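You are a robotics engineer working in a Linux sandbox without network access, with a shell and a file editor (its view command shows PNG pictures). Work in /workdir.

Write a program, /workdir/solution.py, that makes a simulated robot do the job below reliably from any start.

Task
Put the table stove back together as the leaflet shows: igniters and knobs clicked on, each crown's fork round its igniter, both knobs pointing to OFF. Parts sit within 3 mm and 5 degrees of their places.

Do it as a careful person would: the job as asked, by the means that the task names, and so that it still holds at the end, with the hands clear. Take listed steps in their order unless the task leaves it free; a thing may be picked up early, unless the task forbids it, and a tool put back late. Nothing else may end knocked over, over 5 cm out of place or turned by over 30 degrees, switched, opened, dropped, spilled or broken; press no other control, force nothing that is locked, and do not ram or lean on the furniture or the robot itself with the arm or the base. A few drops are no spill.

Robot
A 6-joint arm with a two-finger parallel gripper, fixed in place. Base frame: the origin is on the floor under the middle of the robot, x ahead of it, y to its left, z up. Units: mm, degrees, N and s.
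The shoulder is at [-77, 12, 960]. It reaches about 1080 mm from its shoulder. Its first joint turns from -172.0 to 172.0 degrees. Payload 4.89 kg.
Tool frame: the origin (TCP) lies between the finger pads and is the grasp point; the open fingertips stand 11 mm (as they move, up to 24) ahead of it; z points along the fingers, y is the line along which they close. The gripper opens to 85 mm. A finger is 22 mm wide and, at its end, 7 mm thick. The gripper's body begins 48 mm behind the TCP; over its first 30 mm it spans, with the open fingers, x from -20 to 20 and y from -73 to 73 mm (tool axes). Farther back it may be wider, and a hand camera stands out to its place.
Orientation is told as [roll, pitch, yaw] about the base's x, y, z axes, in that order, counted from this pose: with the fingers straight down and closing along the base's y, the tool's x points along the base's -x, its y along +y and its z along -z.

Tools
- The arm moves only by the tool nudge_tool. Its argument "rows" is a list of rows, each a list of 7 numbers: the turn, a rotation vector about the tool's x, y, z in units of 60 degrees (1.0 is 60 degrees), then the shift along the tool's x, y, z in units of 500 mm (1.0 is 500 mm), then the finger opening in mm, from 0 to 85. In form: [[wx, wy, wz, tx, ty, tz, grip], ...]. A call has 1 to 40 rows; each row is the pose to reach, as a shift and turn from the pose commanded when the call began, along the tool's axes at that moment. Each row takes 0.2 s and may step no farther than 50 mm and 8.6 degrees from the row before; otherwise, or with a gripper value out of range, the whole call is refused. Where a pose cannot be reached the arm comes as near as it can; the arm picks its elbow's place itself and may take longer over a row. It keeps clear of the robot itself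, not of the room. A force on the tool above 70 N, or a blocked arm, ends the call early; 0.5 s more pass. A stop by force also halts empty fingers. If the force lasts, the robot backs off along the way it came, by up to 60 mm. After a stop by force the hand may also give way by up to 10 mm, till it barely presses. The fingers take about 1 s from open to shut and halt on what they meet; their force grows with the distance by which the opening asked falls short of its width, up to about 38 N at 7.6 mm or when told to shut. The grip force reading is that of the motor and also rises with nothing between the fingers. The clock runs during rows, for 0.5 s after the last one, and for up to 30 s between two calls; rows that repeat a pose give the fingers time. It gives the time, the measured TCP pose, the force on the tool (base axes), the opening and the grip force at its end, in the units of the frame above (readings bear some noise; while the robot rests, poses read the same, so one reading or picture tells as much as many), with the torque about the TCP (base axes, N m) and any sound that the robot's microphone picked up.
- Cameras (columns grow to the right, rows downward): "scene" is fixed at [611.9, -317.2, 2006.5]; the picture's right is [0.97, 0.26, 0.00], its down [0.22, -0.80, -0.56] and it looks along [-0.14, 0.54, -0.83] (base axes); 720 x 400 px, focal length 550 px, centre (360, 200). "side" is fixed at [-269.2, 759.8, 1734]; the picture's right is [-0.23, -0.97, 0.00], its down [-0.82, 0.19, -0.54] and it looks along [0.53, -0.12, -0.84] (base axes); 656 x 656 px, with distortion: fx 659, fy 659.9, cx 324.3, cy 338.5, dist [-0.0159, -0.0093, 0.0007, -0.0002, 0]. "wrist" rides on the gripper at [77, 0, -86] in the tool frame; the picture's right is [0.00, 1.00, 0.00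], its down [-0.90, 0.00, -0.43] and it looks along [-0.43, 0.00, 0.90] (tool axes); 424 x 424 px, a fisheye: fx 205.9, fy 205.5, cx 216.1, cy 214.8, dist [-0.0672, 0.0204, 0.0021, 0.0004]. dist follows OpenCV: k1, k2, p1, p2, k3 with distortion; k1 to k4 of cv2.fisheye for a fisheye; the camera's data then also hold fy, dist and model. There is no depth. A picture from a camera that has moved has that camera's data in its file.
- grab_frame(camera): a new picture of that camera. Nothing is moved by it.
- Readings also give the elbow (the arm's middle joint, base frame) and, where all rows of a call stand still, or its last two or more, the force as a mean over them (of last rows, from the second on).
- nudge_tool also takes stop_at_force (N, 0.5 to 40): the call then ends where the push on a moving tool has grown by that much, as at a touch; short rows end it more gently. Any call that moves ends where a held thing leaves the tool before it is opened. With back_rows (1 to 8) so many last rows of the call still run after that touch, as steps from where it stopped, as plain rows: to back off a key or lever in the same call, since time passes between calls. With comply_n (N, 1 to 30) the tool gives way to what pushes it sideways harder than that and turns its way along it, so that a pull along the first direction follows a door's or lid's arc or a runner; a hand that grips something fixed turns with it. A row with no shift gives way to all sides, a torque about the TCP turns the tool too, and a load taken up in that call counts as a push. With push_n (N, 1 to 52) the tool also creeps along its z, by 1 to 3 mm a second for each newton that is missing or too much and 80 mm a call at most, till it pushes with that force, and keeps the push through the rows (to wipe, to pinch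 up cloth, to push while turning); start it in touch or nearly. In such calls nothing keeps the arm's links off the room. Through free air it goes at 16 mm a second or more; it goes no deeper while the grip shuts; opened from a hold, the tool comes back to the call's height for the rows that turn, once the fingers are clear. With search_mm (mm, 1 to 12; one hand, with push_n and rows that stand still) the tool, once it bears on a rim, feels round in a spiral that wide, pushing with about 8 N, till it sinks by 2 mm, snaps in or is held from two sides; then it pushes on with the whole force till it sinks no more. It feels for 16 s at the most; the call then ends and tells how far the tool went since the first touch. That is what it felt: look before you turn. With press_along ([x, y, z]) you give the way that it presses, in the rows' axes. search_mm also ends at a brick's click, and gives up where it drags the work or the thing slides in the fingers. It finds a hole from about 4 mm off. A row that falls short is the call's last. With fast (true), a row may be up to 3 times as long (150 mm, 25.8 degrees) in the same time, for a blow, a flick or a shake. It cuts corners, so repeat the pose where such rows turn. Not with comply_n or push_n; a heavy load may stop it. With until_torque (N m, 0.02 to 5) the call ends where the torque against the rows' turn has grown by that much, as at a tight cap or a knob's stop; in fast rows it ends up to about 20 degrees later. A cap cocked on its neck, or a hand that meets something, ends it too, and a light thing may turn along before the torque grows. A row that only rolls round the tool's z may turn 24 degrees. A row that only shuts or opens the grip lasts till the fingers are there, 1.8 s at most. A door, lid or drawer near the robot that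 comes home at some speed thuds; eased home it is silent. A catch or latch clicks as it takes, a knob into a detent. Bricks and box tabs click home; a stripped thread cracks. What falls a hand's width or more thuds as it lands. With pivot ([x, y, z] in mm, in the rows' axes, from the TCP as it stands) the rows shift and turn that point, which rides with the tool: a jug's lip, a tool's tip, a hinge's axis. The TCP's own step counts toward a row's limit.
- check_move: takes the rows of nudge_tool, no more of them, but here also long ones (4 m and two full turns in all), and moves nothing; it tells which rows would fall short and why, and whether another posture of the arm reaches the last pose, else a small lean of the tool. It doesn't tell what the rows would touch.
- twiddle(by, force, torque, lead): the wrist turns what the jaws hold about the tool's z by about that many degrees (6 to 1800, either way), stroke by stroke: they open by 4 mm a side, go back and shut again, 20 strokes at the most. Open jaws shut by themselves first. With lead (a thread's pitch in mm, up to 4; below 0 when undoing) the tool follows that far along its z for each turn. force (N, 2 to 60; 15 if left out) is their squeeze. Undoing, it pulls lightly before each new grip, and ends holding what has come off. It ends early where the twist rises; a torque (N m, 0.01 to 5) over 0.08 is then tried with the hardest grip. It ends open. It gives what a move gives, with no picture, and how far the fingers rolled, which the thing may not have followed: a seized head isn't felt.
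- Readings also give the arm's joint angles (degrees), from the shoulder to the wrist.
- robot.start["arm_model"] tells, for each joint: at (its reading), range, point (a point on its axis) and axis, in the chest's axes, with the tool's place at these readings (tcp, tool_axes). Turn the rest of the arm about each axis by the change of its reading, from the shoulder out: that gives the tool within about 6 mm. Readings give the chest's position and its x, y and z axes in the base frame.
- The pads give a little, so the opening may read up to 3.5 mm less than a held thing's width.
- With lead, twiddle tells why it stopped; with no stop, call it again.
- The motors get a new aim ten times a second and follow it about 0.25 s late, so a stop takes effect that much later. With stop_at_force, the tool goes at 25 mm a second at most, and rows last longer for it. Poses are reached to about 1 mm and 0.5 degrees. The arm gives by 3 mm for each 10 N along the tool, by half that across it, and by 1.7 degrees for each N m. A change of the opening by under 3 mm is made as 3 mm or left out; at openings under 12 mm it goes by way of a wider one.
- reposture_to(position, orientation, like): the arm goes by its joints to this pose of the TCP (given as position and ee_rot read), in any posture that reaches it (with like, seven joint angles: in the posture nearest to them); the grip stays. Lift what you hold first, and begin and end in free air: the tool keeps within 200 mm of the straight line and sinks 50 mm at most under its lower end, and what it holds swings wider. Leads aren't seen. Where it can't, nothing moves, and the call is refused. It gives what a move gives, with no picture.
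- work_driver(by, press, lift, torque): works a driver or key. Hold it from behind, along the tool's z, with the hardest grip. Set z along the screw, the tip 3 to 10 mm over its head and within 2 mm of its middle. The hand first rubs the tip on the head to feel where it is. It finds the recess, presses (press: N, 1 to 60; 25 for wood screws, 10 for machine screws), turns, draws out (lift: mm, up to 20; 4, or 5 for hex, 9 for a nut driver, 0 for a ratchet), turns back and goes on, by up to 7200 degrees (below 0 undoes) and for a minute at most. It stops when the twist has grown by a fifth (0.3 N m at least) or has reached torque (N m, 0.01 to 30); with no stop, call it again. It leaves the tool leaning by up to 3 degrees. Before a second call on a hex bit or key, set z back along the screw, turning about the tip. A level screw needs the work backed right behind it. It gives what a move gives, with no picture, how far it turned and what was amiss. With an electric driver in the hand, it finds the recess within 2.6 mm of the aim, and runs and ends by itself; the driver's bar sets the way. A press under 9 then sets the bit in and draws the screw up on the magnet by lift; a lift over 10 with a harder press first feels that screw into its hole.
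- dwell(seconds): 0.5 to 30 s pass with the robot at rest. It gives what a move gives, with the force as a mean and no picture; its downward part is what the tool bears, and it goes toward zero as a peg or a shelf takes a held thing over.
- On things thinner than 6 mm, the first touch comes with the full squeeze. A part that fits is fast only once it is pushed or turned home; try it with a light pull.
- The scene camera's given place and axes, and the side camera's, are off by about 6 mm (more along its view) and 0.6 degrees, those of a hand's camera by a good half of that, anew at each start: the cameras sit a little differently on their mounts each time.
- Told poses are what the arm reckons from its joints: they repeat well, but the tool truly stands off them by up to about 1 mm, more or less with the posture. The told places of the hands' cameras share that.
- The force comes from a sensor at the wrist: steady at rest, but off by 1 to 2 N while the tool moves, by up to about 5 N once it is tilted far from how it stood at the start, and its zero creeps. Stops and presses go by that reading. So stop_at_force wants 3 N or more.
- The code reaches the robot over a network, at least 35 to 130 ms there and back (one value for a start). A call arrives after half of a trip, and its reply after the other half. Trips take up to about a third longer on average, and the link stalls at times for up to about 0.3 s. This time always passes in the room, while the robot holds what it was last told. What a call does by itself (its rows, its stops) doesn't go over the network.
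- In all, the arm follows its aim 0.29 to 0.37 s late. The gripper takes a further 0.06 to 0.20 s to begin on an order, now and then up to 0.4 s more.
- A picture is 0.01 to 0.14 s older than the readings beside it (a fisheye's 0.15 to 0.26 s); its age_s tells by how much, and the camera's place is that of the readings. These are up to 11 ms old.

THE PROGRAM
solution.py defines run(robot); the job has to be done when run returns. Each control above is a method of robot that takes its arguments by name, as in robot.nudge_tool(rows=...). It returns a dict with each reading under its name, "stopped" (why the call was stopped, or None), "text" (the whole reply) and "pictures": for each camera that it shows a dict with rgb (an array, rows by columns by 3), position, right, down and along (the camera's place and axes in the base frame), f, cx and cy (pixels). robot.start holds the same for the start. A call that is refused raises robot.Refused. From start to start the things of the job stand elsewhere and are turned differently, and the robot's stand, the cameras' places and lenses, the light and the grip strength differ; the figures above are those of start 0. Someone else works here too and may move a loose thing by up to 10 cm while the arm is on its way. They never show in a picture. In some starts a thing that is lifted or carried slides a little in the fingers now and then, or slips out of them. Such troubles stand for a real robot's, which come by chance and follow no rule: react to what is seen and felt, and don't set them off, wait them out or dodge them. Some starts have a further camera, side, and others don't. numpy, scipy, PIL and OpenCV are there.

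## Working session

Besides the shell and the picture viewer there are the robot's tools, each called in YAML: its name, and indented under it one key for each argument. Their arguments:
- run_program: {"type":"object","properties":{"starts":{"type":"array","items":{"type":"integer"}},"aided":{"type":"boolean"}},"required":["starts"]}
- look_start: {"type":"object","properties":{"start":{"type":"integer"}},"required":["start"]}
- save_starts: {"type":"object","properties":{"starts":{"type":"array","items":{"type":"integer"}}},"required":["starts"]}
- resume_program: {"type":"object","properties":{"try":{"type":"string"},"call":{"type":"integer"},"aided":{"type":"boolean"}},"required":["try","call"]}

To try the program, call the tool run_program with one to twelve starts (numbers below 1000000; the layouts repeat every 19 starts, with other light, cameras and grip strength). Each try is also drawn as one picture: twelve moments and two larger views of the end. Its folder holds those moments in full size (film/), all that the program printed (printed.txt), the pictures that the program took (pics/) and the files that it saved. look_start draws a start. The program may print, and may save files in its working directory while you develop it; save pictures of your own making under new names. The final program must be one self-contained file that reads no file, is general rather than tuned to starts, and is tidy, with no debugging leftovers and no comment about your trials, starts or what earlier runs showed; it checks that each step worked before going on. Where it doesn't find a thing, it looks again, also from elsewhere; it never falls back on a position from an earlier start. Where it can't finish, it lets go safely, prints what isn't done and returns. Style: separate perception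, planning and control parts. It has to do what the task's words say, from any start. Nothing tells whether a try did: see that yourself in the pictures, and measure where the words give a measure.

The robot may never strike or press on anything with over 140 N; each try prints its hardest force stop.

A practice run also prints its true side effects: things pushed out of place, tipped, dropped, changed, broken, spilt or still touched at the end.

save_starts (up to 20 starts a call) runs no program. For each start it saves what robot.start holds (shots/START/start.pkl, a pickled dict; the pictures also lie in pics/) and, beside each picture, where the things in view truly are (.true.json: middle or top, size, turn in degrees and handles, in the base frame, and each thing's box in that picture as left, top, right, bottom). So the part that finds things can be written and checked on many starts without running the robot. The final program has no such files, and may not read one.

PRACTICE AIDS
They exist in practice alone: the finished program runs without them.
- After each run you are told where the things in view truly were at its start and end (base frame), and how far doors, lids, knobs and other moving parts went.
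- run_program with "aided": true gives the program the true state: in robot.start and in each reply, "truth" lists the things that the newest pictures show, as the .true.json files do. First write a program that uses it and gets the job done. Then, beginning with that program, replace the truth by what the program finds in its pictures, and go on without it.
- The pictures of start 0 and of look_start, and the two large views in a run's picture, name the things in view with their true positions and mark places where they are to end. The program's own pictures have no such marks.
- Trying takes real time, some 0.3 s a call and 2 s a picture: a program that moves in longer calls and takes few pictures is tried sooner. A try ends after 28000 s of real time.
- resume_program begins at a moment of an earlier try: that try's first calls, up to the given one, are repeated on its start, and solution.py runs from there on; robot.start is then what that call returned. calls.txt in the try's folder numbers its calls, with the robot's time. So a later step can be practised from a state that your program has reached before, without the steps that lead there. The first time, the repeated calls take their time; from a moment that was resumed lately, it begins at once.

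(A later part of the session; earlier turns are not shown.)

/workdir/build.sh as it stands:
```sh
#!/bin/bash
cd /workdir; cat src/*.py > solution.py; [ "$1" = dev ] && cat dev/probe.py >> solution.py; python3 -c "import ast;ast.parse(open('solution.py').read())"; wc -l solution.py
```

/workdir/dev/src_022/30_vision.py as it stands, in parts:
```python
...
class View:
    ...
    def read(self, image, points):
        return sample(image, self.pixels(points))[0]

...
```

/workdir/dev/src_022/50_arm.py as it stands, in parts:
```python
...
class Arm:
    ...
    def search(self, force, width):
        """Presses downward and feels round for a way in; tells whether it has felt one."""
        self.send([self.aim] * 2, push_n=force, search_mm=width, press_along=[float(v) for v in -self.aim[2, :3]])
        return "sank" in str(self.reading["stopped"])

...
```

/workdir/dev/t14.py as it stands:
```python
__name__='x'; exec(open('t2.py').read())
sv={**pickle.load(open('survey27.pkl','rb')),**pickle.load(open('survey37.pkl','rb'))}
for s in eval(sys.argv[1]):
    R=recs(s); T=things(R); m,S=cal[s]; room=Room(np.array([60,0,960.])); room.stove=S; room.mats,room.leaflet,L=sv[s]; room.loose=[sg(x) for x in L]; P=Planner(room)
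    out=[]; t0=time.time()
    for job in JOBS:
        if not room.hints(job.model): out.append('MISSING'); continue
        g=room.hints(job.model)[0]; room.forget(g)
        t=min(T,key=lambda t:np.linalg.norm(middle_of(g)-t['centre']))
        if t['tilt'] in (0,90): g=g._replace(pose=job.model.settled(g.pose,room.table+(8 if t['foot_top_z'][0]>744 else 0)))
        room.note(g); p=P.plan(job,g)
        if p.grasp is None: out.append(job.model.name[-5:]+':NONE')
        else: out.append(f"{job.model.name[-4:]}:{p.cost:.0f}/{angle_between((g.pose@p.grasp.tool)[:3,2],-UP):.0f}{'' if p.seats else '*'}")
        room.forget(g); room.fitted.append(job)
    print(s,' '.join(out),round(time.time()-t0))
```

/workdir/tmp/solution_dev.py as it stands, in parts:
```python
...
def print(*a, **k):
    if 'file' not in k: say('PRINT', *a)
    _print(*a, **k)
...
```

```bash
cd /workdir/dev; (python3 t14.py "range(19,28)" > ../tmp/a.txt 2>&1 & python3 t14.py "range(28,38)" > ../tmp/b.txt 2>&1; wait); cut -c1-200 ../tmp/a.txt ../tmp/b.txt | tail -40; cd ..; ./build.sh dev
```

```text
19 iter:4/0* iter:8/12* ring:3/14 ring:3/14 tube:1/0 tube:1/0 rown:0/0 rown:0/0  cap:0/0  cap:0/0 port:0/3 port:0/0 knob:1/0 knob:1/0 32
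20 iter:1/8 iter:4/12* ring:3/14 ring:3/14 tube:1/0 tube:1/0 rown:0/0 rown:0/0  cap:0/0  cap:0/4 port:0/5 port:0/0 knob:1/11 knob:1/0 32
21 iter:11/12* iter:8/25* ring:3/14 ring:3/14 tube:2/8 tube:1/0 rown:0/0 rown:0/0  cap:0/0  cap:0/0 port:0/0 port:0/3 knob:1/0 knob:1/0 37
22 iter:2/0* iter:2/0* ring:3/14 ring:3/14 tube:1/0 tube:1/0 rown:0/0 rown:0/0  cap:1/0  cap:0/0 port:0/0 port:1/8 knob:1/0 knob:1/0 33
23 iter:3/12* iter:6/12* ring:3/14 ring:3/14 tube:1/0 tube:1/0 rown:0/0 rown:0/0  cap:1/7  cap:0/0 port:0/6 port:4/25 knob:1/4 knob:1/0 28
24 iter:2/0* iter:2/0* ring:3/14 ring:3/14 tube:1/0 tube:1/0 rown:0/0 rown:0/0  cap:5/25  cap:0/0 port:0/6 port:2/16 knob:1/0 knob:1/15 26
25 iter:2/0* iter:2/0* ring:3/14 ring:3/14 tube:1/0 tube:10/35* rown:0/0 rown:0/0  cap:0/0  cap:0/0 port:0/0 port:0/0 knob:1/16 knob:1/8 29
26 iter:2/0* iter:12/0* ring:3/14 ring:3/14 tube:2/8 tube:1/0 rown:0/0 rown:0/0  cap:0/0  cap:2/17 port:0/0 port:0/4 knob:1/0 knob:1/0 38
27 iter:7/0* iter:2/0* ring:3/14 ring:3/14 tube:1/0 tube:2/0 rown:0/0 rown:0/0  cap:4/6  cap:0/0 port:0/0 port:0/0 knob:1/0 knob:1/0 36
28 iter:9/25* iter:3/12* ring:3/14 ring:3/14 tube:1/0 tube:1/0 rown:0/0 rown:0/0  cap:4/7  cap:0/0 port:0/3 port:0/0 knob:4/16 knob:1/0 34
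29 iter:1/0 iter:2/0* ring:3/14 ring:3/14 tube:1/0 tube:1/0 rown:0/0 rown:0/0  cap:0/0  cap:0/0 port:0/4 port:0/0 knob:2/0 knob:2/12 34
30 iter:1/8 iter:12/7* ring:3/14 ring:3/14 tube:1/0 tube:1/0 rown:0/0 rown:0/0  cap:1/8  cap:0/0 port:0/0 port:0/8 knob:1/0 knob:1/0 36
31 iter:2/0* iter:3/12* ring:3/14 ring:3/14 tube:1/0 tube:1/0 rown:0/0 rown:0/0  cap:1/8  cap:0/0 port:0/0 port:5/25 knob:1/0 knob:2/8 31
32 iter:4/12* iter:4/14* ring:3/14 ring:3/14 tube:1/0 tube:1/0 rown:0/0 rown:0/0  cap:0/0  cap:0/0 port:0/0 port:0/0 knob:1/0 knob:1/0 34
33 iter:1/8 iter:4/0* ring:3/14 ring:3/14 tube:1/0 tube:1/0 rown:0/0 rown:0/0  cap:0/0  cap:0/0 port:0/3 port:0/0 knob:1/0 knob:1/7 37
34 iter:1/8 iter:2/0* ring:3/14 ring:3/14 tube:1/0 tube:1/0 rown:0/0 rown:0/0  cap:1/19  cap:0/0 port:0/0 port:0/0 knob:4/13 knob:1/2 36
35 iter:2/0* iter:3/12* ring:3/14 ring:3/14 tube:1/0 tube:1/0 rown:0/0 rown:0/0  cap:2/8  cap:0/0 port:0/3 port:2/16 knob:1/0 knob:8/8 30
36 iter:2/0* iter:6/7* ring:3/14 ring:3/14 tube:1/0 tube:1/0 rown:0/0 rown:0/0  cap:0/0  cap:0/0 port:0/0 port:0/0 knob:1/0 knob:1/0 31
37 iter:2/0* iter:2/0* ring:3/14 ring:3/14 tube:1/0 tube:2/8 rown:0/0 rown:0/0  cap:1/8  cap:2/22 port:0/4 port:1/8 knob:1/0 knob:1/0 22
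2113 solution.py
```

run_program:
  starts: [107,108,109,110,111,112]
  aided: true

```text
start 107: the program ran to its end; ended at 1065 s after 493 calls; force stops 0; side effects: none; picture: runs/026_start107/film.png
truly, at the start (base frame, mm): table stove middle [423.0, 578.0, 778.0], turned -45.0 degrees; drip ring middle [80.0, 815.0, 754.0], turned -45.0 degrees; mixer tube middle [190.0, 727.0, 761.0], turned -45.0 degrees; large burner crown middle [268.0, 797.0, 758.0], turned -53.0 degrees; large burner cap middle [336.0, 873.0, 756.0], turned -45.0 degrees; pan support middle [249.0, 990.0, 777.0], turned 35.0 degrees; drip ring middle [633.0, 209.0, 754.0], turned 44.0 degrees; mixer tube middle [571.0, 345.0, 761.0], turned -45.0 degrees; small burner crown middle [620.0, 394.0, 758.0], turned -45.0 degrees; small burner cap middle [730.0, 473.0, 756.0], turned -21.0 degrees; pan support middle [805.0, 358.0, 777.0], turned 31.0 degrees; igniter middle [419.0, 853.0, 745.0], turned 125.0 degrees; stove knob middle [170.0, 672.0, 761.0], turned 35.0 degrees; igniter middle [654.0, 458.0, 753.0], turned -26.0 degrees; stove knob middle [530.0, 297.0, 761.0], turned -10.0 degrees; blue drying board middle [688.0, 334.0, 748.0], turned -45.0 degrees
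truly, at the end (base frame, mm): table stove middle [423.0, 578.0, 778.0], turned -45.0 degrees; drip ring middle [518.0, 533.0, 806.0], turned -90.0 degrees; mixer tube middle [518.0, 533.0, 818.0], turned -75.0 degrees; large burner crown middle [372.0, 670.0, 827.0], turned -45.0 degrees; large burner cap middle [377.0, 674.0, 840.0], turned -60.0 degrees; pan support middle [519.0, 533.0, 829.0], turned 45.0 degrees; drip ring middle [377.0, 674.0, 806.0], turned 90.0 degrees; mixer tube middle [377.0, 674.0, 818.0], turned 14.0 degrees; small burner crown middle [512.0, 526.0, 827.0], turned -46.0 degrees; small burner cap middle [518.0, 532.0, 840.0], turned 24.0 degrees; pan support middle [377.0, 674.0, 829.0], turned 45.0 degrees; igniter middle [493.0, 507.0, 819.0], turned -61.0 degrees; stove knob middle [431.0, 445.0, 814.0], turned -45.0 degrees; igniter middle [351.0, 648.0, 819.0], turned -103.0 degrees; stove knob middle [290.0, 587.0, 814.0], turned -45.0 degrees; blue drying board middle [688.0, 334.0, 748.0], turned -45.0 degrees
The stove is assembled.

start 108: the program ran to its end; ended at 1122 s after 507 calls; force stops 0; side effects: none; picture: runs/026_start108/film.png
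truly, at the start (base frame, mm): table stove middle [423.0, 508.0, 778.0], turned -45.0 degrees; drip ring middle [80.0, 745.0, 754.0], turned -45.0 degrees; mixer tube middle [265.0, 780.0, 761.0], turned -27.0 degrees; large burner crown middle [240.0, 707.0, 758.0], turned -45.0 degrees; large burner cap middle [364.0, 827.0, 756.0], turned 41.0 degrees; pan support middle [202.0, 867.0, 777.0], turned -45.0 degrees; drip ring middle [692.0, 169.0, 754.0], turned -123.0 degrees; mixer tube middle [572.0, 265.0, 761.0], turned -177.0 degrees; small burner crown middle [620.0, 323.0, 758.0], turned -45.0 degrees; small burner cap middle [718.0, 421.0, 756.0], turned -45.0 degrees; pan support middle [798.0, 337.0, 777.0], turned -137.0 degrees; igniter middle [210.0, 638.0, 753.0], turned 63.0 degrees; stove knob middle [414.0, 769.0, 753.0], turned 143.0 degrees; igniter middle [686.0, 452.0, 753.0], turned 119.0 degrees; stove knob middle [530.0, 226.0, 761.0], turned -10.0 degrees; blue drying board middle [688.0, 264.0, 748.0], turned -45.0 degrees
truly, at the end (base frame, mm): table stove middle [423.0, 508.0, 778.0], turned -45.0 degrees; drip ring middle [518.0, 461.0, 806.0], turned -90.0 degrees; mixer tube middle [518.0, 461.0, 818.0], turned -88.0 degrees; large burner crown middle [373.0, 600.0, 827.0], turned -44.0 degrees; large burner cap middle [377.0, 604.0, 840.0], turned 11.0 degrees; pan support middle [518.0, 463.0, 829.0], turned -45.0 degrees; drip ring middle [377.0, 604.0, 806.0], turned -75.0 degrees; mixer tube middle [377.0, 603.0, 818.0], turned -133.0 degrees; small burner crown middle [512.0, 455.0, 827.0], turned -48.0 degrees; small burner cap middle [518.0, 462.0, 840.0], turned -15.0 degrees; pan support middle [377.0, 603.0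, 829.0], turned -135.0 degrees; igniter middle [493.0, 436.0, 819.0], turned -143.0 degrees; stove knob middle [431.0, 375.0, 814.0], turned -45.0 degrees; igniter middle [351.0, 578.0, 819.0], turned -127.0 degrees; stove knob middle [290.0, 516.0, 814.0], turned -45.0 degrees; blue drying board middle [688.0, 264.0, 748.0], turned -45.0 degrees
small burner's crown: the small crown is no longer where it was seen
The stove is assembled.

start 109: the program ran to its end; ended at 1054 s after 488 calls; force stops 0; side effects: none; picture: runs/026_start109/film.png
truly, at the start (base frame, mm): table stove middle [458.0, 472.0, 778.0], turned -45.0 degrees; drip ring middle [115.0, 709.0, 754.0], turned -45.0 degrees; mixer tube middle [225.0, 621.0, 761.0], turned -45.0 degrees; large burner crown middle [276.0, 672.0, 758.0], turned -45.0 degrees; large burner cap middle [345.0, 750.0, 756.0], turned -172.0 degrees; pan support middle [238.0, 832.0, 777.0], turned -45.0 degrees; drip ring middle [687.0, 83.0, 754.0], turned -130.0 degrees; mixer tube middle [636.0, 211.0, 761.0], turned -87.0 degrees; small burner crown middle [655.0, 288.0, 758.0], turned -45.0 degrees; small burner cap middle [716.0, 380.0, 756.0], turned -140.0 degrees; pan support middle [915.0, 235.0, 775.0], turned -24.0 degrees; igniter middle [281.0, 609.0, 753.0], turned -54.0 degrees; stove knob middle [163.0, 593.0, 761.0], turned 135.0 degrees; igniter middle [746.0, 323.0, 753.0], turned 55.0 degrees; stove knob middle [548.0, 150.0, 759.0], turned 173.0 degrees
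truly, at the end (base frame, mm): table stove middle [458.0, 472.0, 778.0], turned -45.0 degrees; drip ring middle [554.0, 426.0, 806.0], turned -90.0 degrees; mixer tube middle [554.0, 426.0, 818.0], turned -77.0 degrees; large burner crown middle [408.0, 564.0, 827.0], turned -47.0 degrees; large burner cap middle [413.0, 568.0, 840.0], turned 143.0 degrees; pan support middle [554.0, 427.0, 829.0], turned -45.0 degrees; drip ring middle [412.0, 567.0, 806.0], turned -83.0 degrees; mixer tube middle [412.0, 568.0, 818.0], turned -42.0 degrees; small burner crown middle [547.0, 420.0, 827.0], turned -45.0 degrees; small burner cap middle [553.0, 426.0, 840.0], turned -110.0 degrees; pan support middle [413.0, 568.0, 829.0], turned 45.0 degrees; igniter middle [528.0, 401.0, 819.0], turned -155.0 degrees; stove knob middle [325.0, 481.0, 814.0], turned -45.0 degrees; igniter middle [387.0, 542.0, 819.0], turned -119.0 degrees; stove knob middle [467.0, 339.0, 814.0], turned -45.0 degrees; blue drying board middle [723.0, 228.0, 748.0], turned -45.0 degrees
The stove is assembled.

start 110: the program ran to its end; ended at 1027 s after 449 calls; force stops 0; side effects: none; picture: runs/026_start110/film.png
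truly, at the start (base frame, mm): table stove middle [558.0, 160.0, 778.0], turned -90.0 degrees; drip ring middle [483.0, 570.0, 754.0], turned -90.0 degrees; mixer tube middle [489.0, 403.0, 761.0], turned 101.0 degrees; large burner crown middle [570.0, 430.0, 758.0], turned -90.0 degrees; large burner cap middle [740.0, 369.0, 752.0], turned -76.0 degrees; pan support middle [713.0, 557.0, 777.0], turned 175.0 degrees; drip ring middle [483.0, -250.0, 754.0], turned -90.0 degrees; mixer tube middle [498.0, -110.0, 761.0], turned -90.0 degrees; small burner crown middle [567.0, -110.0, 758.0], turned -90.0 degrees; small burner cap middle [693.0, -114.0, 756.0], turned 125.0 degrees; pan support middle [711.0, -267.0, 777.0], turned 101.0 degrees; igniter middle [648.0, 411.0, 753.0], turned 27.0 degrees; stove knob middle [396.0, 440.0, 760.0], turned -45.0 degrees; igniter middle [639.0, -105.0, 762.0], turned -90.0 degrees; stove knob middle [388.0, -67.0, 758.0], turned 35.0 degrees; table stove leaflet middle [885.0, 67.0, 873.0], turned -94.0 degrees
truly, at the end (base frame, mm): table stove middle [558.0, 160.0, 778.0], turned -90.0 degrees; drip ring middle [592.0, 60.0, 806.0], turned -149.0 degrees; mixer tube middle [593.0, 260.0, 818.0], turned 62.0 degrees; large burner crown middle [587.0, 261.0, 827.0], turned -91.0 degrees; large burner cap middle [593.0, 260.0, 840.0], turned -125.0 degrees; pan support middle [593.0, 61.0, 829.0], turned -180.0 degrees; drip ring middle [593.0, 260.0, 806.0], turned -30.0 degrees; mixer tube middle [592.0, 60.0, 818.0], turned -83.0 degrees; small burner crown middle [584.0, 60.0, 827.0], turned -90.0 degrees; small burner cap middle [592.0, 60.0, 840.0], turned 124.0 degrees; pan support middle [593.0, 260.0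, 829.0], turned 90.0 degrees; igniter middle [557.0, 60.0, 819.0], turned 151.0 degrees; stove knob middle [470.0, 60.0, 814.0], turned -90.0 degrees; igniter middle [557.0, 260.0, 821.0], turned -64.0 degrees; stove knob middle [470.0, 260.0, 814.0], turned -90.0 degrees; blue drying board middle [573.0, -200.0, 748.0], turned -90.0 degrees
The stove is assembled.

start 111: the program ran to its end; ended at 1154 s after 520 calls; force stops 0; side effects: none; picture: runs/026_start111/film.png
truly, at the start (base frame, mm): table stove middle [387.0, 614.0, 778.0], turned -45.0 degrees; drip ring middle [45.0, 851.0, 754.0], turned -45.0 degrees; mixer tube middle [154.0, 762.0, 761.0], turned -45.0 degrees; large burner crown middle [205.0, 813.0, 758.0], turned -45.0 degrees; large burner cap middle [324.0, 908.0, 756.0], turned -66.0 degrees; pan support middle [167.0, 973.0, 777.0], turned -45.0 degrees; drip ring middle [587.0, 255.0, 754.0], turned -139.0 degrees; mixer tube middle [536.0, 380.0, 761.0], turned -45.0 degrees; small burner crown middle [618.0, 416.0, 758.0], turned 127.0 degrees; small burner cap middle [682.0, 527.0, 756.0], turned -45.0 degrees; pan support middle [844.0, 418.0, 774.0], turned -73.0 degrees; igniter middle [226.0, 888.0, 753.0], turned -32.0 degrees; stove knob middle [94.0, 704.0, 761.0], turned 32.0 degrees; igniter middle [711.0, 470.0, 753.0], turned 19.0 degrees; stove knob middle [562.0, 455.0, 761.0], turned -39.0 degrees
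truly, at the end (base frame, mm): table stove middle [387.0, 614.0, 778.0], turned -45.0 degrees; drip ring middle [483.0, 568.0, 806.0], turned -75.0 degrees; mixer tube middle [482.0, 568.0, 818.0], turned -135.0 degrees; large burner crown middle [337.0, 705.0, 827.0], turned -46.0 degrees; large burner cap middle [342.0, 710.0, 840.0], turned -95.0 degrees; pan support middle [484.0, 568.0, 829.0], turned -45.0 degrees; drip ring middle [341.0, 709.0, 806.0], turned -91.0 degrees; mixer tube middle [342.0, 709.0, 818.0], turned 8.0 degrees; small burner crown middle [476.0, 562.0, 827.0], turned -45.0 degrees; small burner cap middle [482.0, 568.0, 840.0], turned -35.0 degrees; pan support middle [342.0, 709.0, 829.0], turned -45.0 degrees; igniter middle [457.0, 542.0, 819.0], turned -143.0 degrees; stove knob middle [396.0, 481.0, 814.0], turned -45.0 degrees; igniter middle [316.0, 684.0, 819.0], turned -147.0 degrees; stove knob middle [255.0, 622.0, 814.0], turned -43.0 degrees; blue drying board middle [653.0, 370.0, 748.0], turned -45.0 degrees
small burner's cap: the small cap has slipped out of the fingers
The stove is assembled.

start 112: the program ran to its end; ended at 1041 s after 485 calls; force stops 0; side effects: none; picture: runs/026_start112/film.png
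truly, at the start (base frame, mm): table stove middle [423.0, 508.0, 778.0], turned -45.0 degrees; drip ring middle [80.0, 745.0, 754.0], turned -45.0 degrees; mixer tube middle [157.0, 683.0, 761.0], turned 10.0 degrees; large burner crown middle [240.0, 707.0, 758.0], turned -45.0 degrees; large burner cap middle [336.0, 803.0, 756.0], turned -45.0 degrees; pan support middle [236.0, 901.0, 777.0], turned 146.0 degrees; drip ring middle [660.0, 165.0, 754.0], turned -45.0 degrees; mixer tube middle [571.0, 274.0, 761.0], turned -45.0 degrees; small burner crown middle [620.0, 323.0, 758.0], turned -45.0 degrees; small burner cap middle [680.0, 414.0, 756.0], turned -83.0 degrees; pan support middle [827.0, 330.0, 777.0], turned 66.0 degrees; igniter middle [309.0, 741.0, 753.0], turned 61.0 degrees; stove knob middle [141.0, 615.0, 761.0], turned -80.0 degrees; igniter middle [686.0, 299.0, 753.0], turned -173.0 degrees; stove knob middle [552.0, 222.0, 761.0], turned -171.0 degrees; grey drying board middle [179.0, 773.0, 748.0], turned -45.0 degrees
truly, at the end (base frame, mm): table stove middle [423.0, 508.0, 778.0], turned -45.0 degrees; drip ring middle [518.0, 462.0, 806.0], turned -90.0 degrees; mixer tube middle [518.0, 462.0, 818.0], turned -83.0 degrees; large burner crown middle [373.0, 598.0, 827.0], turned -45.0 degrees; large burner cap middle [377.0, 603.0, 840.0], turned -46.0 degrees; pan support middle [519.0, 462.0, 829.0], turned 135.0 degrees; drip ring middle [377.0, 604.0, 806.0], turned 0.0 degrees; mixer tube middle [377.0, 603.0, 818.0], turned 6.0 degrees; small burner crown middle [512.0, 455.0, 827.0], turned -45.0 degrees; small burner cap middle [518.0, 462.0, 840.0], turned -52.0 degrees; pan support middle [377.0, 603.0, 829.0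], turned 135.0 degrees; igniter middle [493.0, 436.0, 819.0], turned -141.0 degrees; stove knob middle [290.0, 516.0, 814.0], turned -45.0 degrees; igniter middle [351.0, 578.0, 819.0], turned -129.0 degrees; stove knob middle [431.0, 375.0, 814.0], turned -45.0 degrees; blue drying board middle [688.0, 264.0, 748.0], turned -45.0 degrees
The stove is assembled.
```

```bash
cd /workdir; awk '/=====.*ring/{exit} {print}' runs/026_start110/log.txt | cut -c1-260; echo; grep -n -A22 "===== small burner's crown" runs/026_start108/log.txt | cut -c1-240
```

```text
[18 t30] stove [557.7 160.3 799.2   0.    0.  -89.9] mount [ 4.2  0.3 -7.8 -0.2  0.5  0.3]
[28 t44] survey 0 28 mats True leaflet True
[28 t44] ===== large burner's igniter
[32 t70] examine [12, 13] hint 0.83 igniter at [265.   80.2 -37.4] tilt 0 score 0.83 ERR [-0.5  0.4 -0.2] truetilt 0 2s
[32 t70] darkness 0.21
[32 t70] darkness 0.18
[32 t70] ends igniter at [265.   80.2 -37.4] tilt 0 score 0.83 ERR [-0.5  0.4 -0.2] truetilt 0
[32 t70] plan seats=True cost 0.6 graspcost 0.3 open 27 lean 8 posture [440.6   8.8] took 1.8
[39 t86] picked 10.8
[43 t92] hold 15 moved [0. 0. 0.] [ 0. -0.  0.] igniter at [-100.    -0.2   33. ] tilt 0 score 1.00 ERR [-0.6  0.3 -0.8] truetilt 0
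[45 t93]    call {'stop_at_force': 4} [-100.5   -1.6   52.2] F [0.2, -0.1, 0.1] w 10.8 stopped in row 6: F
[46 t95]    call {'stop_at_force': 24} [-100.4   -1.1   40.1] F [-0.7, -0.3, 0.9] w 10.8 heard: snap | stopped in row 15: F
[46 t99] inserted True [-0.5  0.7 -4.6]
[52 t109] SEATED igniter at [-100.    -1.6   19.7] tilt 0 score 0.74 ERR [-0.5 -0.1 -1.1] truetilt 0
[52 t109] ===== small burner's igniter
[57 t117] examine [18, 19] hint 0.77 igniter at [-254.9   87.7  -46.6] tilt 90 score 0.88 ERR [-2.3  3.9 -0.4] truetilt 90 axisdot -4.6 2s
[57 t117] plan seats=False cost 2.3 graspcost 0.0 open 23 lean 0 posture [607.1 -87.3] took 0.3
[64 t131] picked 10.8
[68 t138]    call {'stop_at_force': 3} [ -0.3 -81.8  25.1] F [0.3, 0.3, 0.3] w 10.8 stopped in row 8: F
[70 t144] put down igniter at [ -2.2 -82.5   4.9] tilt 90 score 1.00 ERR [-81.3 -98.  -15.9] truetilt 0 axisdot 61.7
[75 t152] examine [21, 22] hint 1.00 igniter at [ -2.1 -82.2   5.4] tilt 90 score 0.67 ERR [-1.1  4.  -0.4] truetilt 90 axisdot -4.1 2s
[83 t169] darkness 0.18
[83 t169] darkness 0.73
[83 t169] ends igniter at [  2.  -80.5   5.4] tilt 90 score 0.67 ERR [ 0.7 -0.2 -0.4] truetilt 90 axisdot -0.4
[83 t169] plan seats=False cost 6.6 graspcost 0.0 open 23 lean 50 posture [407.8 -35.8] took 2.0
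[91 t184] picked 10.8
[95 t193]    call {'stop_at_force': 3} [  -5.3 -100.8   31.2] F [0.7, 0.3, 1.5] w 10.8 stopped in row 8: F
[97 t198] put down igniter at [ -0.2 -81.6  15.5] tilt 0 score 1.00 ERR [-0.4  2.   9.6] truetilt 90
[102 t207] examine [26, 27] hint 1.00 igniter at [ -0.1 -83.3  14.8] tilt 0 score 0.57 ERR [-1.1 -0.1 -0. ] truetilt 0 1s
[102 t207] darkness 0.15
[102 t207] darkness 0.36
[102 t207] ends igniter at [ -0.1 -83.3  14.8] tilt 0 score 0.57 ERR [-1.1 -0.1 -0. ] truetilt 0
[102 t207] plan seats=True cost 0.0 graspcost 0.0 open 27 lean 0 posture [345.2  -3.6] took 0.6
[109 t220] picked 10.8
[113 t226] hold 29 moved [-0.  0.  0.] [0. 0. 0.] igniter at [99.9 -1.  33.2] tilt 0 score 1.00 ERR [-0.8  0.  -0.7] truetilt 0
[113 t226] stovefit True [-0.7 -0.7  0.2  0.   0.   0.1]
[115 t227]    call {'stop_at_force': 4} [100.   -0.8  44.7] F [0.2, 0.0, 0.4] w 10.8 stopped in row 10: F
[116 t230]    call {'stop_at_force': 24} [100.1  -0.3  38.4] F [0.4, 0.5, 2.5] w 10.8 heard: snap | stopped in row 12: F
[116 t233] inserted True [ 0.   0.8 -5.5]
[122 t243] SEATED igniter at [100.5  -1.2  19.7] tilt 0 score 0.51 ERR [-0.5  0.1 -0.9] truetilt 0

93:[291 t625] ===== small burner's crown
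94-[296 t634] examine [70, 71] hint 0.66 small crown at [270.6   8.7 -42. ] tilt 0 score 0.62 ERR [ 0.9 -0.3  0.7] truetilt 0 dyaw -0.1 13s
95-[296 t634] plan seats=True cost 0.0 graspcost 0.0 open 62 lean 0 posture [545.1  -3.4] took 0.4
96-[299 t654] PRINT small burner's crown: the small crown is no longer where it was seen
97-[304 t662] examine [73, 74] hint 0.66 small crown at [264.7 -45.9 -42.1] tilt 0 score 0.68 ERR [ 0.2 -0.7  0.6] truetilt 0 dyaw 0.1 12s
98-[308 t680] examine [75, 76] hint 0.68 small crown at [264.7 -45.8 -42.1] tilt 0 score 0.64 ERR [ 0.2 -0.7  0.6] truetilt 0 dyaw 0.3 12s
99-[308 t680] plan seats=True cost 0.5 graspcost 0.0 open 62 lean 0 posture [490.1 -18.1] took 0.6
100-[315 t704] picked 44.8
101-[319 t710] hold 78 moved [-0. -0.  0.] [0. 0. 0.] small crown at [101.5  26.   49. ] tilt 0 score 1.00 ERR [ 0.7 -0.5 -0.3] truetilt 2 dyaw 0.8
102-[321 t711]    call {'stop_at_force': 4} [100.2  35.6  58.9] F [0.1, -0.3, -1.7] w 44.8 stopped in row 7: F
103-[322 t713]    call {'push_n': 10, 'search_mm': 4} [102.6  34.9  46.3] F [-1.3, -1.4, 8.9] w 44.4 the tool went since the first touch: [1.0, -2.5, -0.1]
104-[322 t731] inserted True [ 1.7 -1.1 -0.3]
105-[328 t741] SEATED small crown at [100.8  25.3  26.7] tilt 0 score 0.49 ERR [0.8 0.3 0.4] truetilt 0 dyaw 0.7
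106-[328 t741] ===== large burner's cap
107-[335 t752] examine [81, 82] hint 0.94 large cap at [-267.2  184.1  -45.7] tilt 0 score 0.83 ERR [ 0.9 -0.2 -1. ] truetilt 0 2s
108-[335 t752] plan seats=True cost 0.4 graspcost 0.0 open 74 lean 0 posture [772.9  29. ] took 1.4
109-[343 t770] picked 57.2
110-[347 t776] hold 84 moved [-0.  0.  0.] [ 0.  0. -0.] large cap at [-99.8  34.3  51.6] tilt 0 score 1.00 ERR [ 0.3  0.5 -0.8] truetilt 0
111-[349 t777]    call {'stop_at_force': 4} [-100.1   34.7   57.5] F [0.1, 0.3, 0.2] w 57.2 stopped in row 9: F
112-[349 t779] inserted True [-0.2  0.4 -0.8]
113-[355 t789] SEATED large cap at [-100.    35.5   38.6] tilt 0 score 0.52 ERR [ 1.1 -0.1 -0.8] truetilt 0
114-[355 t789] ===== small burner's cap
115-[360 t800] examine [87, 88] hint 0.90 small cap at [270.1 146.9 -45.5] tilt 0 score 0.83 ERR [ 0.3 -0.7 -0.9] truetilt 0 2s
```

```bash
cd /workdir; cat > dev/odd.sh <<'EOF'
#!/bin/bash
for d in /workdir/runs/$1_start*; do echo "## $(basename $d)"; grep -E "PRINT|push_n|NOT SEATED|NONE|pop|thud|NO PLAN|survey [12]|stovefit False|inserted False|Trace|\{\}|'stop_at_force': 8|cost [2-9][0-9]\." $d/log.txt | grep -v "is assembled" | cut -c1-${2:-210}; done
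EOF
chmod +x dev/odd.sh; dev/odd.sh 026
```

```text
## 026_start107
## 026_start108
[299 t654] PRINT small burner's crown: the small crown is no longer where it was seen
[322 t713]    call {'push_n': 10, 'search_mm': 4} [102.6  34.9  46.3] F [-1.3, -1.4, 8.9] w 44.4 the tool went since the first touch: [1.0, -2.5, -0.1]
[442 t969]    call {'push_n': 10, 'search_mm': 4} [-101.4  -87.5   39.4] F [0.2, -0.8, 0.3] w 12.0 the tool went since the first touch: [-0.7, 1.1, 0.2] | stopped in row 2: it sank and bears again, or is held f
[473 t1048]    call {'push_n': 10, 'search_mm': 4} [ 99.5 -90.4  41.1] F [-0.2, -0.3, 0.4] w 12.0 the tool went since the first touch: [-0.9, -0.1, 0.1] | stopped in row 2: it sank and bears again, or is held f
## 026_start109
[428 t920]    call {'push_n': 10, 'search_mm': 4} [-101.4  -87.4   40. ] F [0.5, -0.5, 1.1] w 12.0 the tool went since the first touch: [-0.9, 0.8, 0.2] | stopped in row 2: it sank and bears again, or is held f
[455 t993]    call {'push_n': 10, 'search_mm': 4} [100.2 -86.5  40.8] F [0.3, 0.2, 0.1] w 12.0 the tool went since the first touch: [0.1, 0.3, -8.2] | stopped in row 2: it sank and bears again, or is held from 
## 026_start110
[141 t291]    call {'push_n': 10, 'search_mm': 4} [-158.5   -0.    28.4] F [-8.3, -5.2, 10.4] w 6.0 the tool went since the first touch: [-2.3, -0.2, -0.7]
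[167 t387]    call {'push_n': 10, 'search_mm': 4} [159.4   1.3  27.9] F [1.4, 0.7, 0.1] w 5.7 the tool went since the first touch: [-0.7, -1.0, -0.2] | stopped in row 2: it sank and bears again, or is held from
[238 t540]    call {'push_n': 10, 'search_mm': 4} [-101.    33.4   41.9] F [1.5, -0.4, 0.2] w 56.1 the tool went since the first touch: [-0.5, 1.9, -1.0] | heard: pop | stopped in row 2: it sank and bears again
[391 t895]    call {'push_n': 10, 'search_mm': 4} [-99.8 -90.1  43.3] F [3.9, 1.3, -0.3] w 12.0 the tool went since the first touch: [-0.4, -0.2, -1.5] | heard: snap | stopped in row 2: it sank and bears again,
## 026_start111
[190 t400]    call {'push_n': 10, 'search_mm': 4} [-32.7  39.5  30.7] F [0.0, 1.4, 0.8] w 2.9 the tool went since the first touch: [-1.3, -0.5, -0.7] | stopped in row 2: it sank and bears again, or is held from
[361 t796]    call {} [269.4 147.7 130.2] F [-0.3, -0.3, -1.2] w 27.6 heard: thud | stopped in row 6: the held thing left the tool; the commanded pose is now the measured one
[361 t798] PRINT small burner's cap: the small cap has slipped out of the fingers
[460 t1021]    call {'push_n': 10, 'search_mm': 4} [-98.6 -88.1  30.4] F [-0.1, 1.2, 1.7] w 38.0 the tool went since the first touch: [-0.1, 0.8, 0.0] | stopped in row 2: it sank and bears again, or is held fro
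[487 t1089]    call {'push_n': 10, 'search_mm': 4} [100.1 -85.7  40. ] F [-0.9, 0.0, 1.4] w 12.0 the tool went since the first touch: [0.7, 1.0, 0.1] | stopped in row 2: it sank and bears again, or is held from
## 026_start112
[426 t914]    call {'push_n': 10, 'search_mm': 4} [-100.3  -85.5   39.4] F [-1.0, 0.3, 1.0] w 12.0 the tool went since the first touch: [0.6, 1.0, 0.3] | stopped in row 2: it sank and bears again, or is held fr
```

```bash
cd /workdir; awk '/===== large burner.s drip/{p=1} /===== large burner.s cap/{exit} p{print}' runs/026_start110/log.txt | cut -c1-330; grep -l "pop" runs/*/log.txt; grep -h "pop" runs/*/log.txt | cut -c1-250; grep -c . runs/026_start110/calls.txt; grep -n -i "pop" runs/*/calls.txt | head
```

```text
[122 t243] ===== large burner's drip ring
[127 t252] examine [32, 33] hint 0.74 drip ring at [410.1 -75.2 -46.5] tilt 0 score 0.67 ERR [ 0.1  0.3 -1.2] truetilt 0 2s
[127 t252] plan seats=True cost 3.1 graspcost 0.0 open 15 lean 14 posture [390.    2.1] took 10.6
[134 t277] picked 5.7
[138 t284] hold 35 moved [ 1.5  0.1 -0.4] [-0.7  1.1  3.7] drip ring at [-99.5  33.3  45. ] tilt 0 score 1.00 ERR [-0.4  0.2  0.4] truetilt 0
[140 t287]    call {'stop_at_force': 4} [-158.6    2.4   31.9] F [0.2, 1.4, -0.9] w 5.7 stopped in row 20: F
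[141 t291]    call {'push_n': 10, 'search_mm': 4} [-158.5   -0.    28.4] F [-8.3, -5.2, 10.4] w 6.0 the tool went since the first touch: [-2.3, -0.2, -0.7]
[141 t309] inserted True [-1.5  1.9  2.5]
[148 t323] SEATED drip ring at [-100.2   35.5    5.6] tilt 0 score 0.55 ERR [ 0.2  0.2 -1.3] truetilt 0
[148 t323] ===== small burner's drip ring
[153 t332] examine [38, 39] hint 0.59 drip ring at [-409.9  -74.6  -47.1] tilt 0 score 0.58 ERR [-0.3 -0.2 -2. ] truetilt 0 16s
[153 t332] plan seats=True cost 3.1 graspcost 0.0 open 15 lean 14 posture [558.8  -1.7] took 11.0
[160 t372] picked 5.7
[164 t379] hold 41 moved [ 0.4  0.  -1.2] [ 0.2 -0.1  3. ] drip ring at [99.3 36.2 47.9] tilt 1 score 1.00 ERR [-0.8  0.8  0.1] truetilt 1
[166 t382]    call {'stop_at_force': 4} [158.2   2.2  31.1] F [0.0, 0.0, -0.5] w 5.7 stopped in row 21: F
[167 t387]    call {'push_n': 10, 'search_mm': 4} [159.4   1.3  27.9] F [1.4, 0.7, 0.1] w 5.7 the tool went since the first touch: [-0.7, -1.0, -0.2] | stopped in row 2: it sank and bears again, or is held from two sides; the commanded pose is now the measured one
[167 t394] inserted True [ 0.7 -0.9  1.9]
[174 t404] SEATED drip ring at [100.5  34.6   6. ] tilt 0 score 0.51 ERR [ 0.5  0.1 -0.8] truetilt 0
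[174 t404] ===== large burner's mixer tube
[178 t412] examine [44, 45] hint 0.68 mixer tube at [-242.7  -68.9  -39.3] tilt 0 score 0.65 ERR [-0.6  0.1 -1. ] truetilt 0 2s
[178 t412] plan seats=True cost 0.8 graspcost 0.0 open 40 lean 0 posture [477.3  45. ] took 2.2
[185 t430] picked 21.9
[189 t437] hold 47 moved [-0.  0.  0.] [-0. -0.  0.] mixer tube at [-99.7  34.5  35.3] tilt 0 score 1.00 ERR [-0.   0.4 -1.5] truetilt 0
[191 t438]    call {'stop_at_force': 4} [-100.1   34.2   43. ] F [1.0, 0.6, -0.1] w 21.9 stopped in row 12: F
[191 t441] inserted True [-0.2 -0.6 -0.1]
[197 t451] SEATED mixer tube at [-99.9  33.9  17.7] tilt 0 score 0.66 ERR [-0.5  0.2 -1.3] truetilt 0
[197 t451] ===== small burner's mixer tube
[201 t459] examine [50, 51] hint 0.65 mixer tube at [269.9 -60.1 -38.9] tilt 0 score 0.73 ERR [-0.1  0.4 -0.9] truetilt 0 2s
[201 t459] plan seats=True cost 0.8 graspcost 0.0 open 40 lean 0 posture [337.6   1.3] took 3.9
[208 t477] picked 21.9
[212 t483] hold 53 moved [0. 0. 0.] [-0.  0. -0.] mixer tube at [99.7 34.5 35.5] tilt 0 score 1.00 ERR [ 0.3  0.6 -1.5] truetilt 1
[214 t484]    call {'stop_at_force': 4} [100.1  34.9  43. ] F [0.9, 0.3, 0.1] w 21.9 stopped in row 12: F
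[214 t487] inserted True [ 0.1 -0.1 -0.3]
[220 t497] SEATED mixer tube at [100.3  34.1  17.8] tilt 0 score 0.62 ERR [-1.2  0.3 -1.1] truetilt 0
[220 t497] ===== large burner's crown
[224 t505] examine [56, 57] hint 0.66 large crown at [-269.7   12.1  -42.3] tilt 0 score 0.62 ERR [-0.6  0.3 -1. ] truetilt 0 dyaw 0.7 12s
[224 t505] plan seats=True cost 0.1 graspcost 0.0 open 74 lean 0 posture [560.4  17.3] took 0.6
[231 t531] picked 56.1
[235 t537] hold 59 moved [-0.1 -0.2  0.5] [ 0.2 -0.5 -3.3] large crown at [-100.    30.    47.5] tilt 0 score 1.00 ERR [ 0.5  0.5 -2.3] truetilt 1 dyaw 3.3
[237 t538]    call {'stop_at_force': 4} [-99.3  34.   53.6] F [0.5, 0.7, -1.7] w 56.1 stopped in row 8: F
[238 t540]    call {'push_n': 10, 'search_mm': 4} [-101.    33.4   41.9] F [1.5, -0.4, 0.2] w 56.1 the tool went since the first touch: [-0.5, 1.9, -1.0] | heard: pop | stopped in row 2: it sank and bears again, or is held from two sides; the commanded pose is now the measured one
[238 t550] inserted True [-1.1 -0.9 -0.8]
[244 t560] SEATED large crown at [-100.4   27.8   27.1] tilt 0 score 0.57 ERR [-0.3 -0.3 -0.7] truetilt 0 dyaw -0.0
[244 t560] ===== small burner's crown
[249 t569] examine [62, 63] hint 0.63 small crown at [269.8   8.7 -42. ] tilt 0 score 0.65 ERR [-0.2  0.5 -0.8] truetilt 0 dyaw 0.1 14s
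[249 t569] plan seats=True cost 0.0 graspcost 0.0 open 62 lean 0 posture [413.9  -3.1] took 0.5
[256 t597] picked 45.9
[260 t602] hold 65 moved [ 0. -0. -0.] [ 0.  0. -0.] small crown at [100.2  27.4  49.3] tilt 0 score 1.00 ERR [ 0.4  0.1 -1.5] truetilt 1 dyaw -0.1
[262 t603]    call {'stop_at_force': 4} [99.8 35.3 44.5] F [0.3, 1.2, -0.5] w 45.9 stopped in row 12: F
[262 t606] inserted True [-0.3  0.4  0.2]
[268 t616] SEATED small crown at [100.  26.  27.] tilt 0 score 0.54 ERR [-0.4  0.5 -0.8] truetilt 0 dyaw -0.2
runs/015_start41/log.txt
runs/015_start48/log.txt
runs/026_start110/log.txt
[181 t341]    call {} [101.8  -2.4  72.8] F [-0.2, -0.5, 0.0] w 10.8 heard: pop
[463 t876]    call {'push_n': 10, 'search_mm': 4} [-100.    34.5   57.5] F [-1.9, 1.7, 7.4] w 57.2 the tool went since the first touch: [-2.5, -1.6, 0.2] | heard: pop
[238 t540]    call {'push_n': 10, 'search_mm': 4} [-101.    33.4   41.9] F [1.5, -0.4, 0.2] w 56.1 the tool went since the first touch: [-0.5, 1.9, -1.0] | heard: pop | stopped in row 2: it sank and bears again, or is held from two sides; the command
449
```

```bash
cd /workdir; python3 - <<'EOF'
import glob,re,collections
S=collections.defaultdict(lambda:[0,0])
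for f in sorted(glob.glob('runs/0[12][0-9]*/log.txt')):
    run=f.split('/')[1]
    if int(run[:3])<17: continue
    L=open(f).read().split('\n'); part=None
    for i,l in enumerate(L):
        m=re.search(r"===== (\w+) burner's (.*)",l)
        if m: part=m.group(2)
        if ' inserted ' in l: S[part][0]+=1
        if "'push_n': 10" in l:
            S[part][1]+=1
            if part in('crown','cap','mixer tube','igniter'):
                z0=re.search(r"\} \[\s*(\S+)\s+(\S+)\s+(\S+?)\s*\]",L[i-1]); z1=re.search(r"\} \[\s*(\S+)\s+(\S+)\s+(\S+?)\s*\]",l)
                h=[x for x in L[max(0,i-4):i] if ' hold ' in x]
                print(run,part,'from',z0 and z0.groups(),'to',z1.groups(),re.search(r"F \[.*?\]",l).group(0),'sank' in l,'pop' in l,'|',L[i+1][10:50],'|',h and h[-1][h[-1].find('moved'):h[-1].find('moved')+45],h and h[-1][h[-1].find('ERR'):])
print(dict(S))
EOF
```

```text
017_start57 mixer tube from ('99.7', '35.5', '53.4') to ('100.7', '35.7', '42.7') F [-0.3, 0.1, 1.1] True False |  inserted True [ 0.6  0.8 -1.1] | moved [-2.6 -0.  -0. ] [-0.6 -8.4  0. ] mixer ERR [ 0.9  0.3 -1.9] truetilt 7
017_start57 mixer tube from ('100.', '33.6', '52.2') to ('100.7', '34.6', '43.7') F [-0.5, 0.2, 10.6] False False |  inserted True [-0.1  1.3 -3.2] | moved [-3.3  0.   0.9] [-0.2 -1.7 -0. ] mixer ERR [ 1.5  0.6 -3.5] truetilt 4
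017_start59 mixer tube from ('-99.4', '34.', '54.3') to ('-98.9', '33.5', '43.2') F [-0.7, 1.2, 0.7] True False |  inserted True [ 0.5 -0.5 -1.4] | moved [-0.  0. -0.] [0. 0. 0.] mixer tube at  ERR [-0.  -1.4 -1.3] truetilt 2
017_start61 igniter from ('-100.5', '-4.4', '56.6') to ('-107.8', '-8.7', '47.') F [0.4, 0.1, 2.8] True False |    call {'stop_at_force': 24} [-107.8    | moved [-0.9 -0.2 -0.4] [ 0.2  5.5 -0.1] ignit ERR [1.2 0.4 3.4] truetilt 178
017_start61 igniter from ('-100.4', '-4.8', '55.4') to ('-95.3', '-11.2', '41.5') F [0.3, 0.2, 1.7] True False |     call {'stop_at_force': 24} [-95.3 -1 | moved [ 0. -0.  0.] [ 0.  0. -0.] igniter at  ERR [1.2 0.1 2.7] truetilt 180
017_start67 mixer tube from ('99.3', '36.1', '53.') to ('100.3', '36.2', '43.2') F [1.0, 0.1, 0.9] True False |  inserted True [ 0.7  0.4 -1.7] | moved [ 0. -0.  0.] [-0. -0. -0.] mixer tube  ERR [-0.7  0.6 -3.7] truetilt 5
017_start68 mixer tube from ('-100.5', '36.3', '52.4') to ('-101.', '33.8', '42.4') F [3.6, 5.6, 5.2] False False |  inserted True [-1.1 -1.2 -2.2] | moved [ 0. -0.  0.] [ 0.  0. -0.] mixer tube  ERR [ 0.3  0.7 -3.3] truetilt 4
017_start68 mixer tube from ('-98.7', '33.8', '54.5') to ('-99.2', '34.2', '43.6') F [0.5, -0.7, 0.6] True False |  inserted True [ 0.2  0.4 -1.4] | moved [0. 0. 0.] [-0. -0.  0.] mixer tube at  ERR [-0.7 -0.8 -1.6] truetilt 2
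018_start63 mixer tube from ('-100.1', '35.2', '53.1') to ('-99.2', '34.3', '42.7') F [-0.2, 0.4, -0.6] True False |  inserted True [ 0.4 -0.2 -0.3] | moved [ 0. -0.  0.] [0. 0. 0.] mixer tube at  ERR [ 0.  -0.5 -0.4] truetilt 0
018_start63 cap from ('101.5', '39.8', '68.9') to ('104.1', '40.5', '63.4') F [-1.8, 0.3, 0.8] True False |  inserted True [ 2.5  1.3 -2.1] | moved [-2.3 -0.2  4.6] [  0. -15.  -0.] small ERR [ 2.2  0.9 -3.4] truetilt 1
018_start70 crown from ('-99.5', '34.6', '53.7') to ('-98.9', '35.6', '42.2') F [-0.3, -0.5, 0.1] True False |  inserted True [ 0.4  1.1 -0.3] | moved [-0.7  0.1  0.4] [ 0.1 -1.1 -2.9] large ERR [ 0.5  0.2 -0.5] truetilt 1 dyaw 2.7
019_start73 crown from ('-99.2', '33.9', '53.8') to ('-98.7', '34.', '42.1') F [-0.3, 0.1, 1.1] True False |  inserted True [ 0.8 -0.4 -0.5] | moved [-0.6 -0.   0.4] [ 0.3 -1.4 -2.9] large ERR [-0.4  0.5 -0.3] truetilt 0 dyaw 3.3
021_start72 mixer tube from ('100.2', '35.8', '53.3') to ('100.7', '34.5', '42.7') F [0.9, 0.5, 1.1] True False |  inserted True [ 0.3 -0.2 -0.6] | moved [ 0. -0.  0.] [-0.  0.  0.] mixer tube  ERR [ 0.  -0.3 -1.2] truetilt 1
021_start88 mixer tube from ('-100.5', '34.5', '57.5') to ('-91.6', '35.6', '58.9') F [0.5, 7.8, 6.7] False False |  hold 65 moved [0. 0. 0.] [-0. -0. -0.]  | moved [ 3.6 -0.1 -0.6] [ 0.3  8.  -0.1] mixer ERR [-0.8 -3.4  3. ] truetilt 0
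021_start88 mixer tube from ('-99.9', '34.5', '57.2') to ('-98.9', '31.5', '46.1') F [0.5, 1.3, 0.9] True False |  inserted True [ 1.4 -3.5  2.6] | moved [0. 0. 0.] [-0. -0. -0.] mixer tube at  ERR [-1.  -3.7  3. ] truetilt 6
026_start108 crown from ('100.2', '35.6', '58.9') to ('102.6', '34.9', '46.3') F [-1.3, -1.4, 8.9] False False |  inserted True [ 1.7 -1.1 -0.3] | moved [-0. -0.  0.] [0. 0. 0.] small crown at ERR [ 0.7 -0.5 -0.3] truetilt 2 dyaw 0.8
026_start110 crown from ('-99.3', '34.', '53.6') to ('-101.', '33.4', '41.9') F [1.5, -0.4, 0.2] True True |  inserted True [-1.1 -0.9 -0.8] | moved [-0.1 -0.2  0.5] [ 0.2 -0.5 -3.3] large ERR [ 0.5  0.5 -2.3] truetilt 1 dyaw 3.3
{'igniter': [62, 2], 'drip ring': [58, 7], 'mixer tube': [68, 10], 'crown': [56, 4], 'cap': [55, 1], 'pan support': [54, 2], 'knob': [54, 49]}
```

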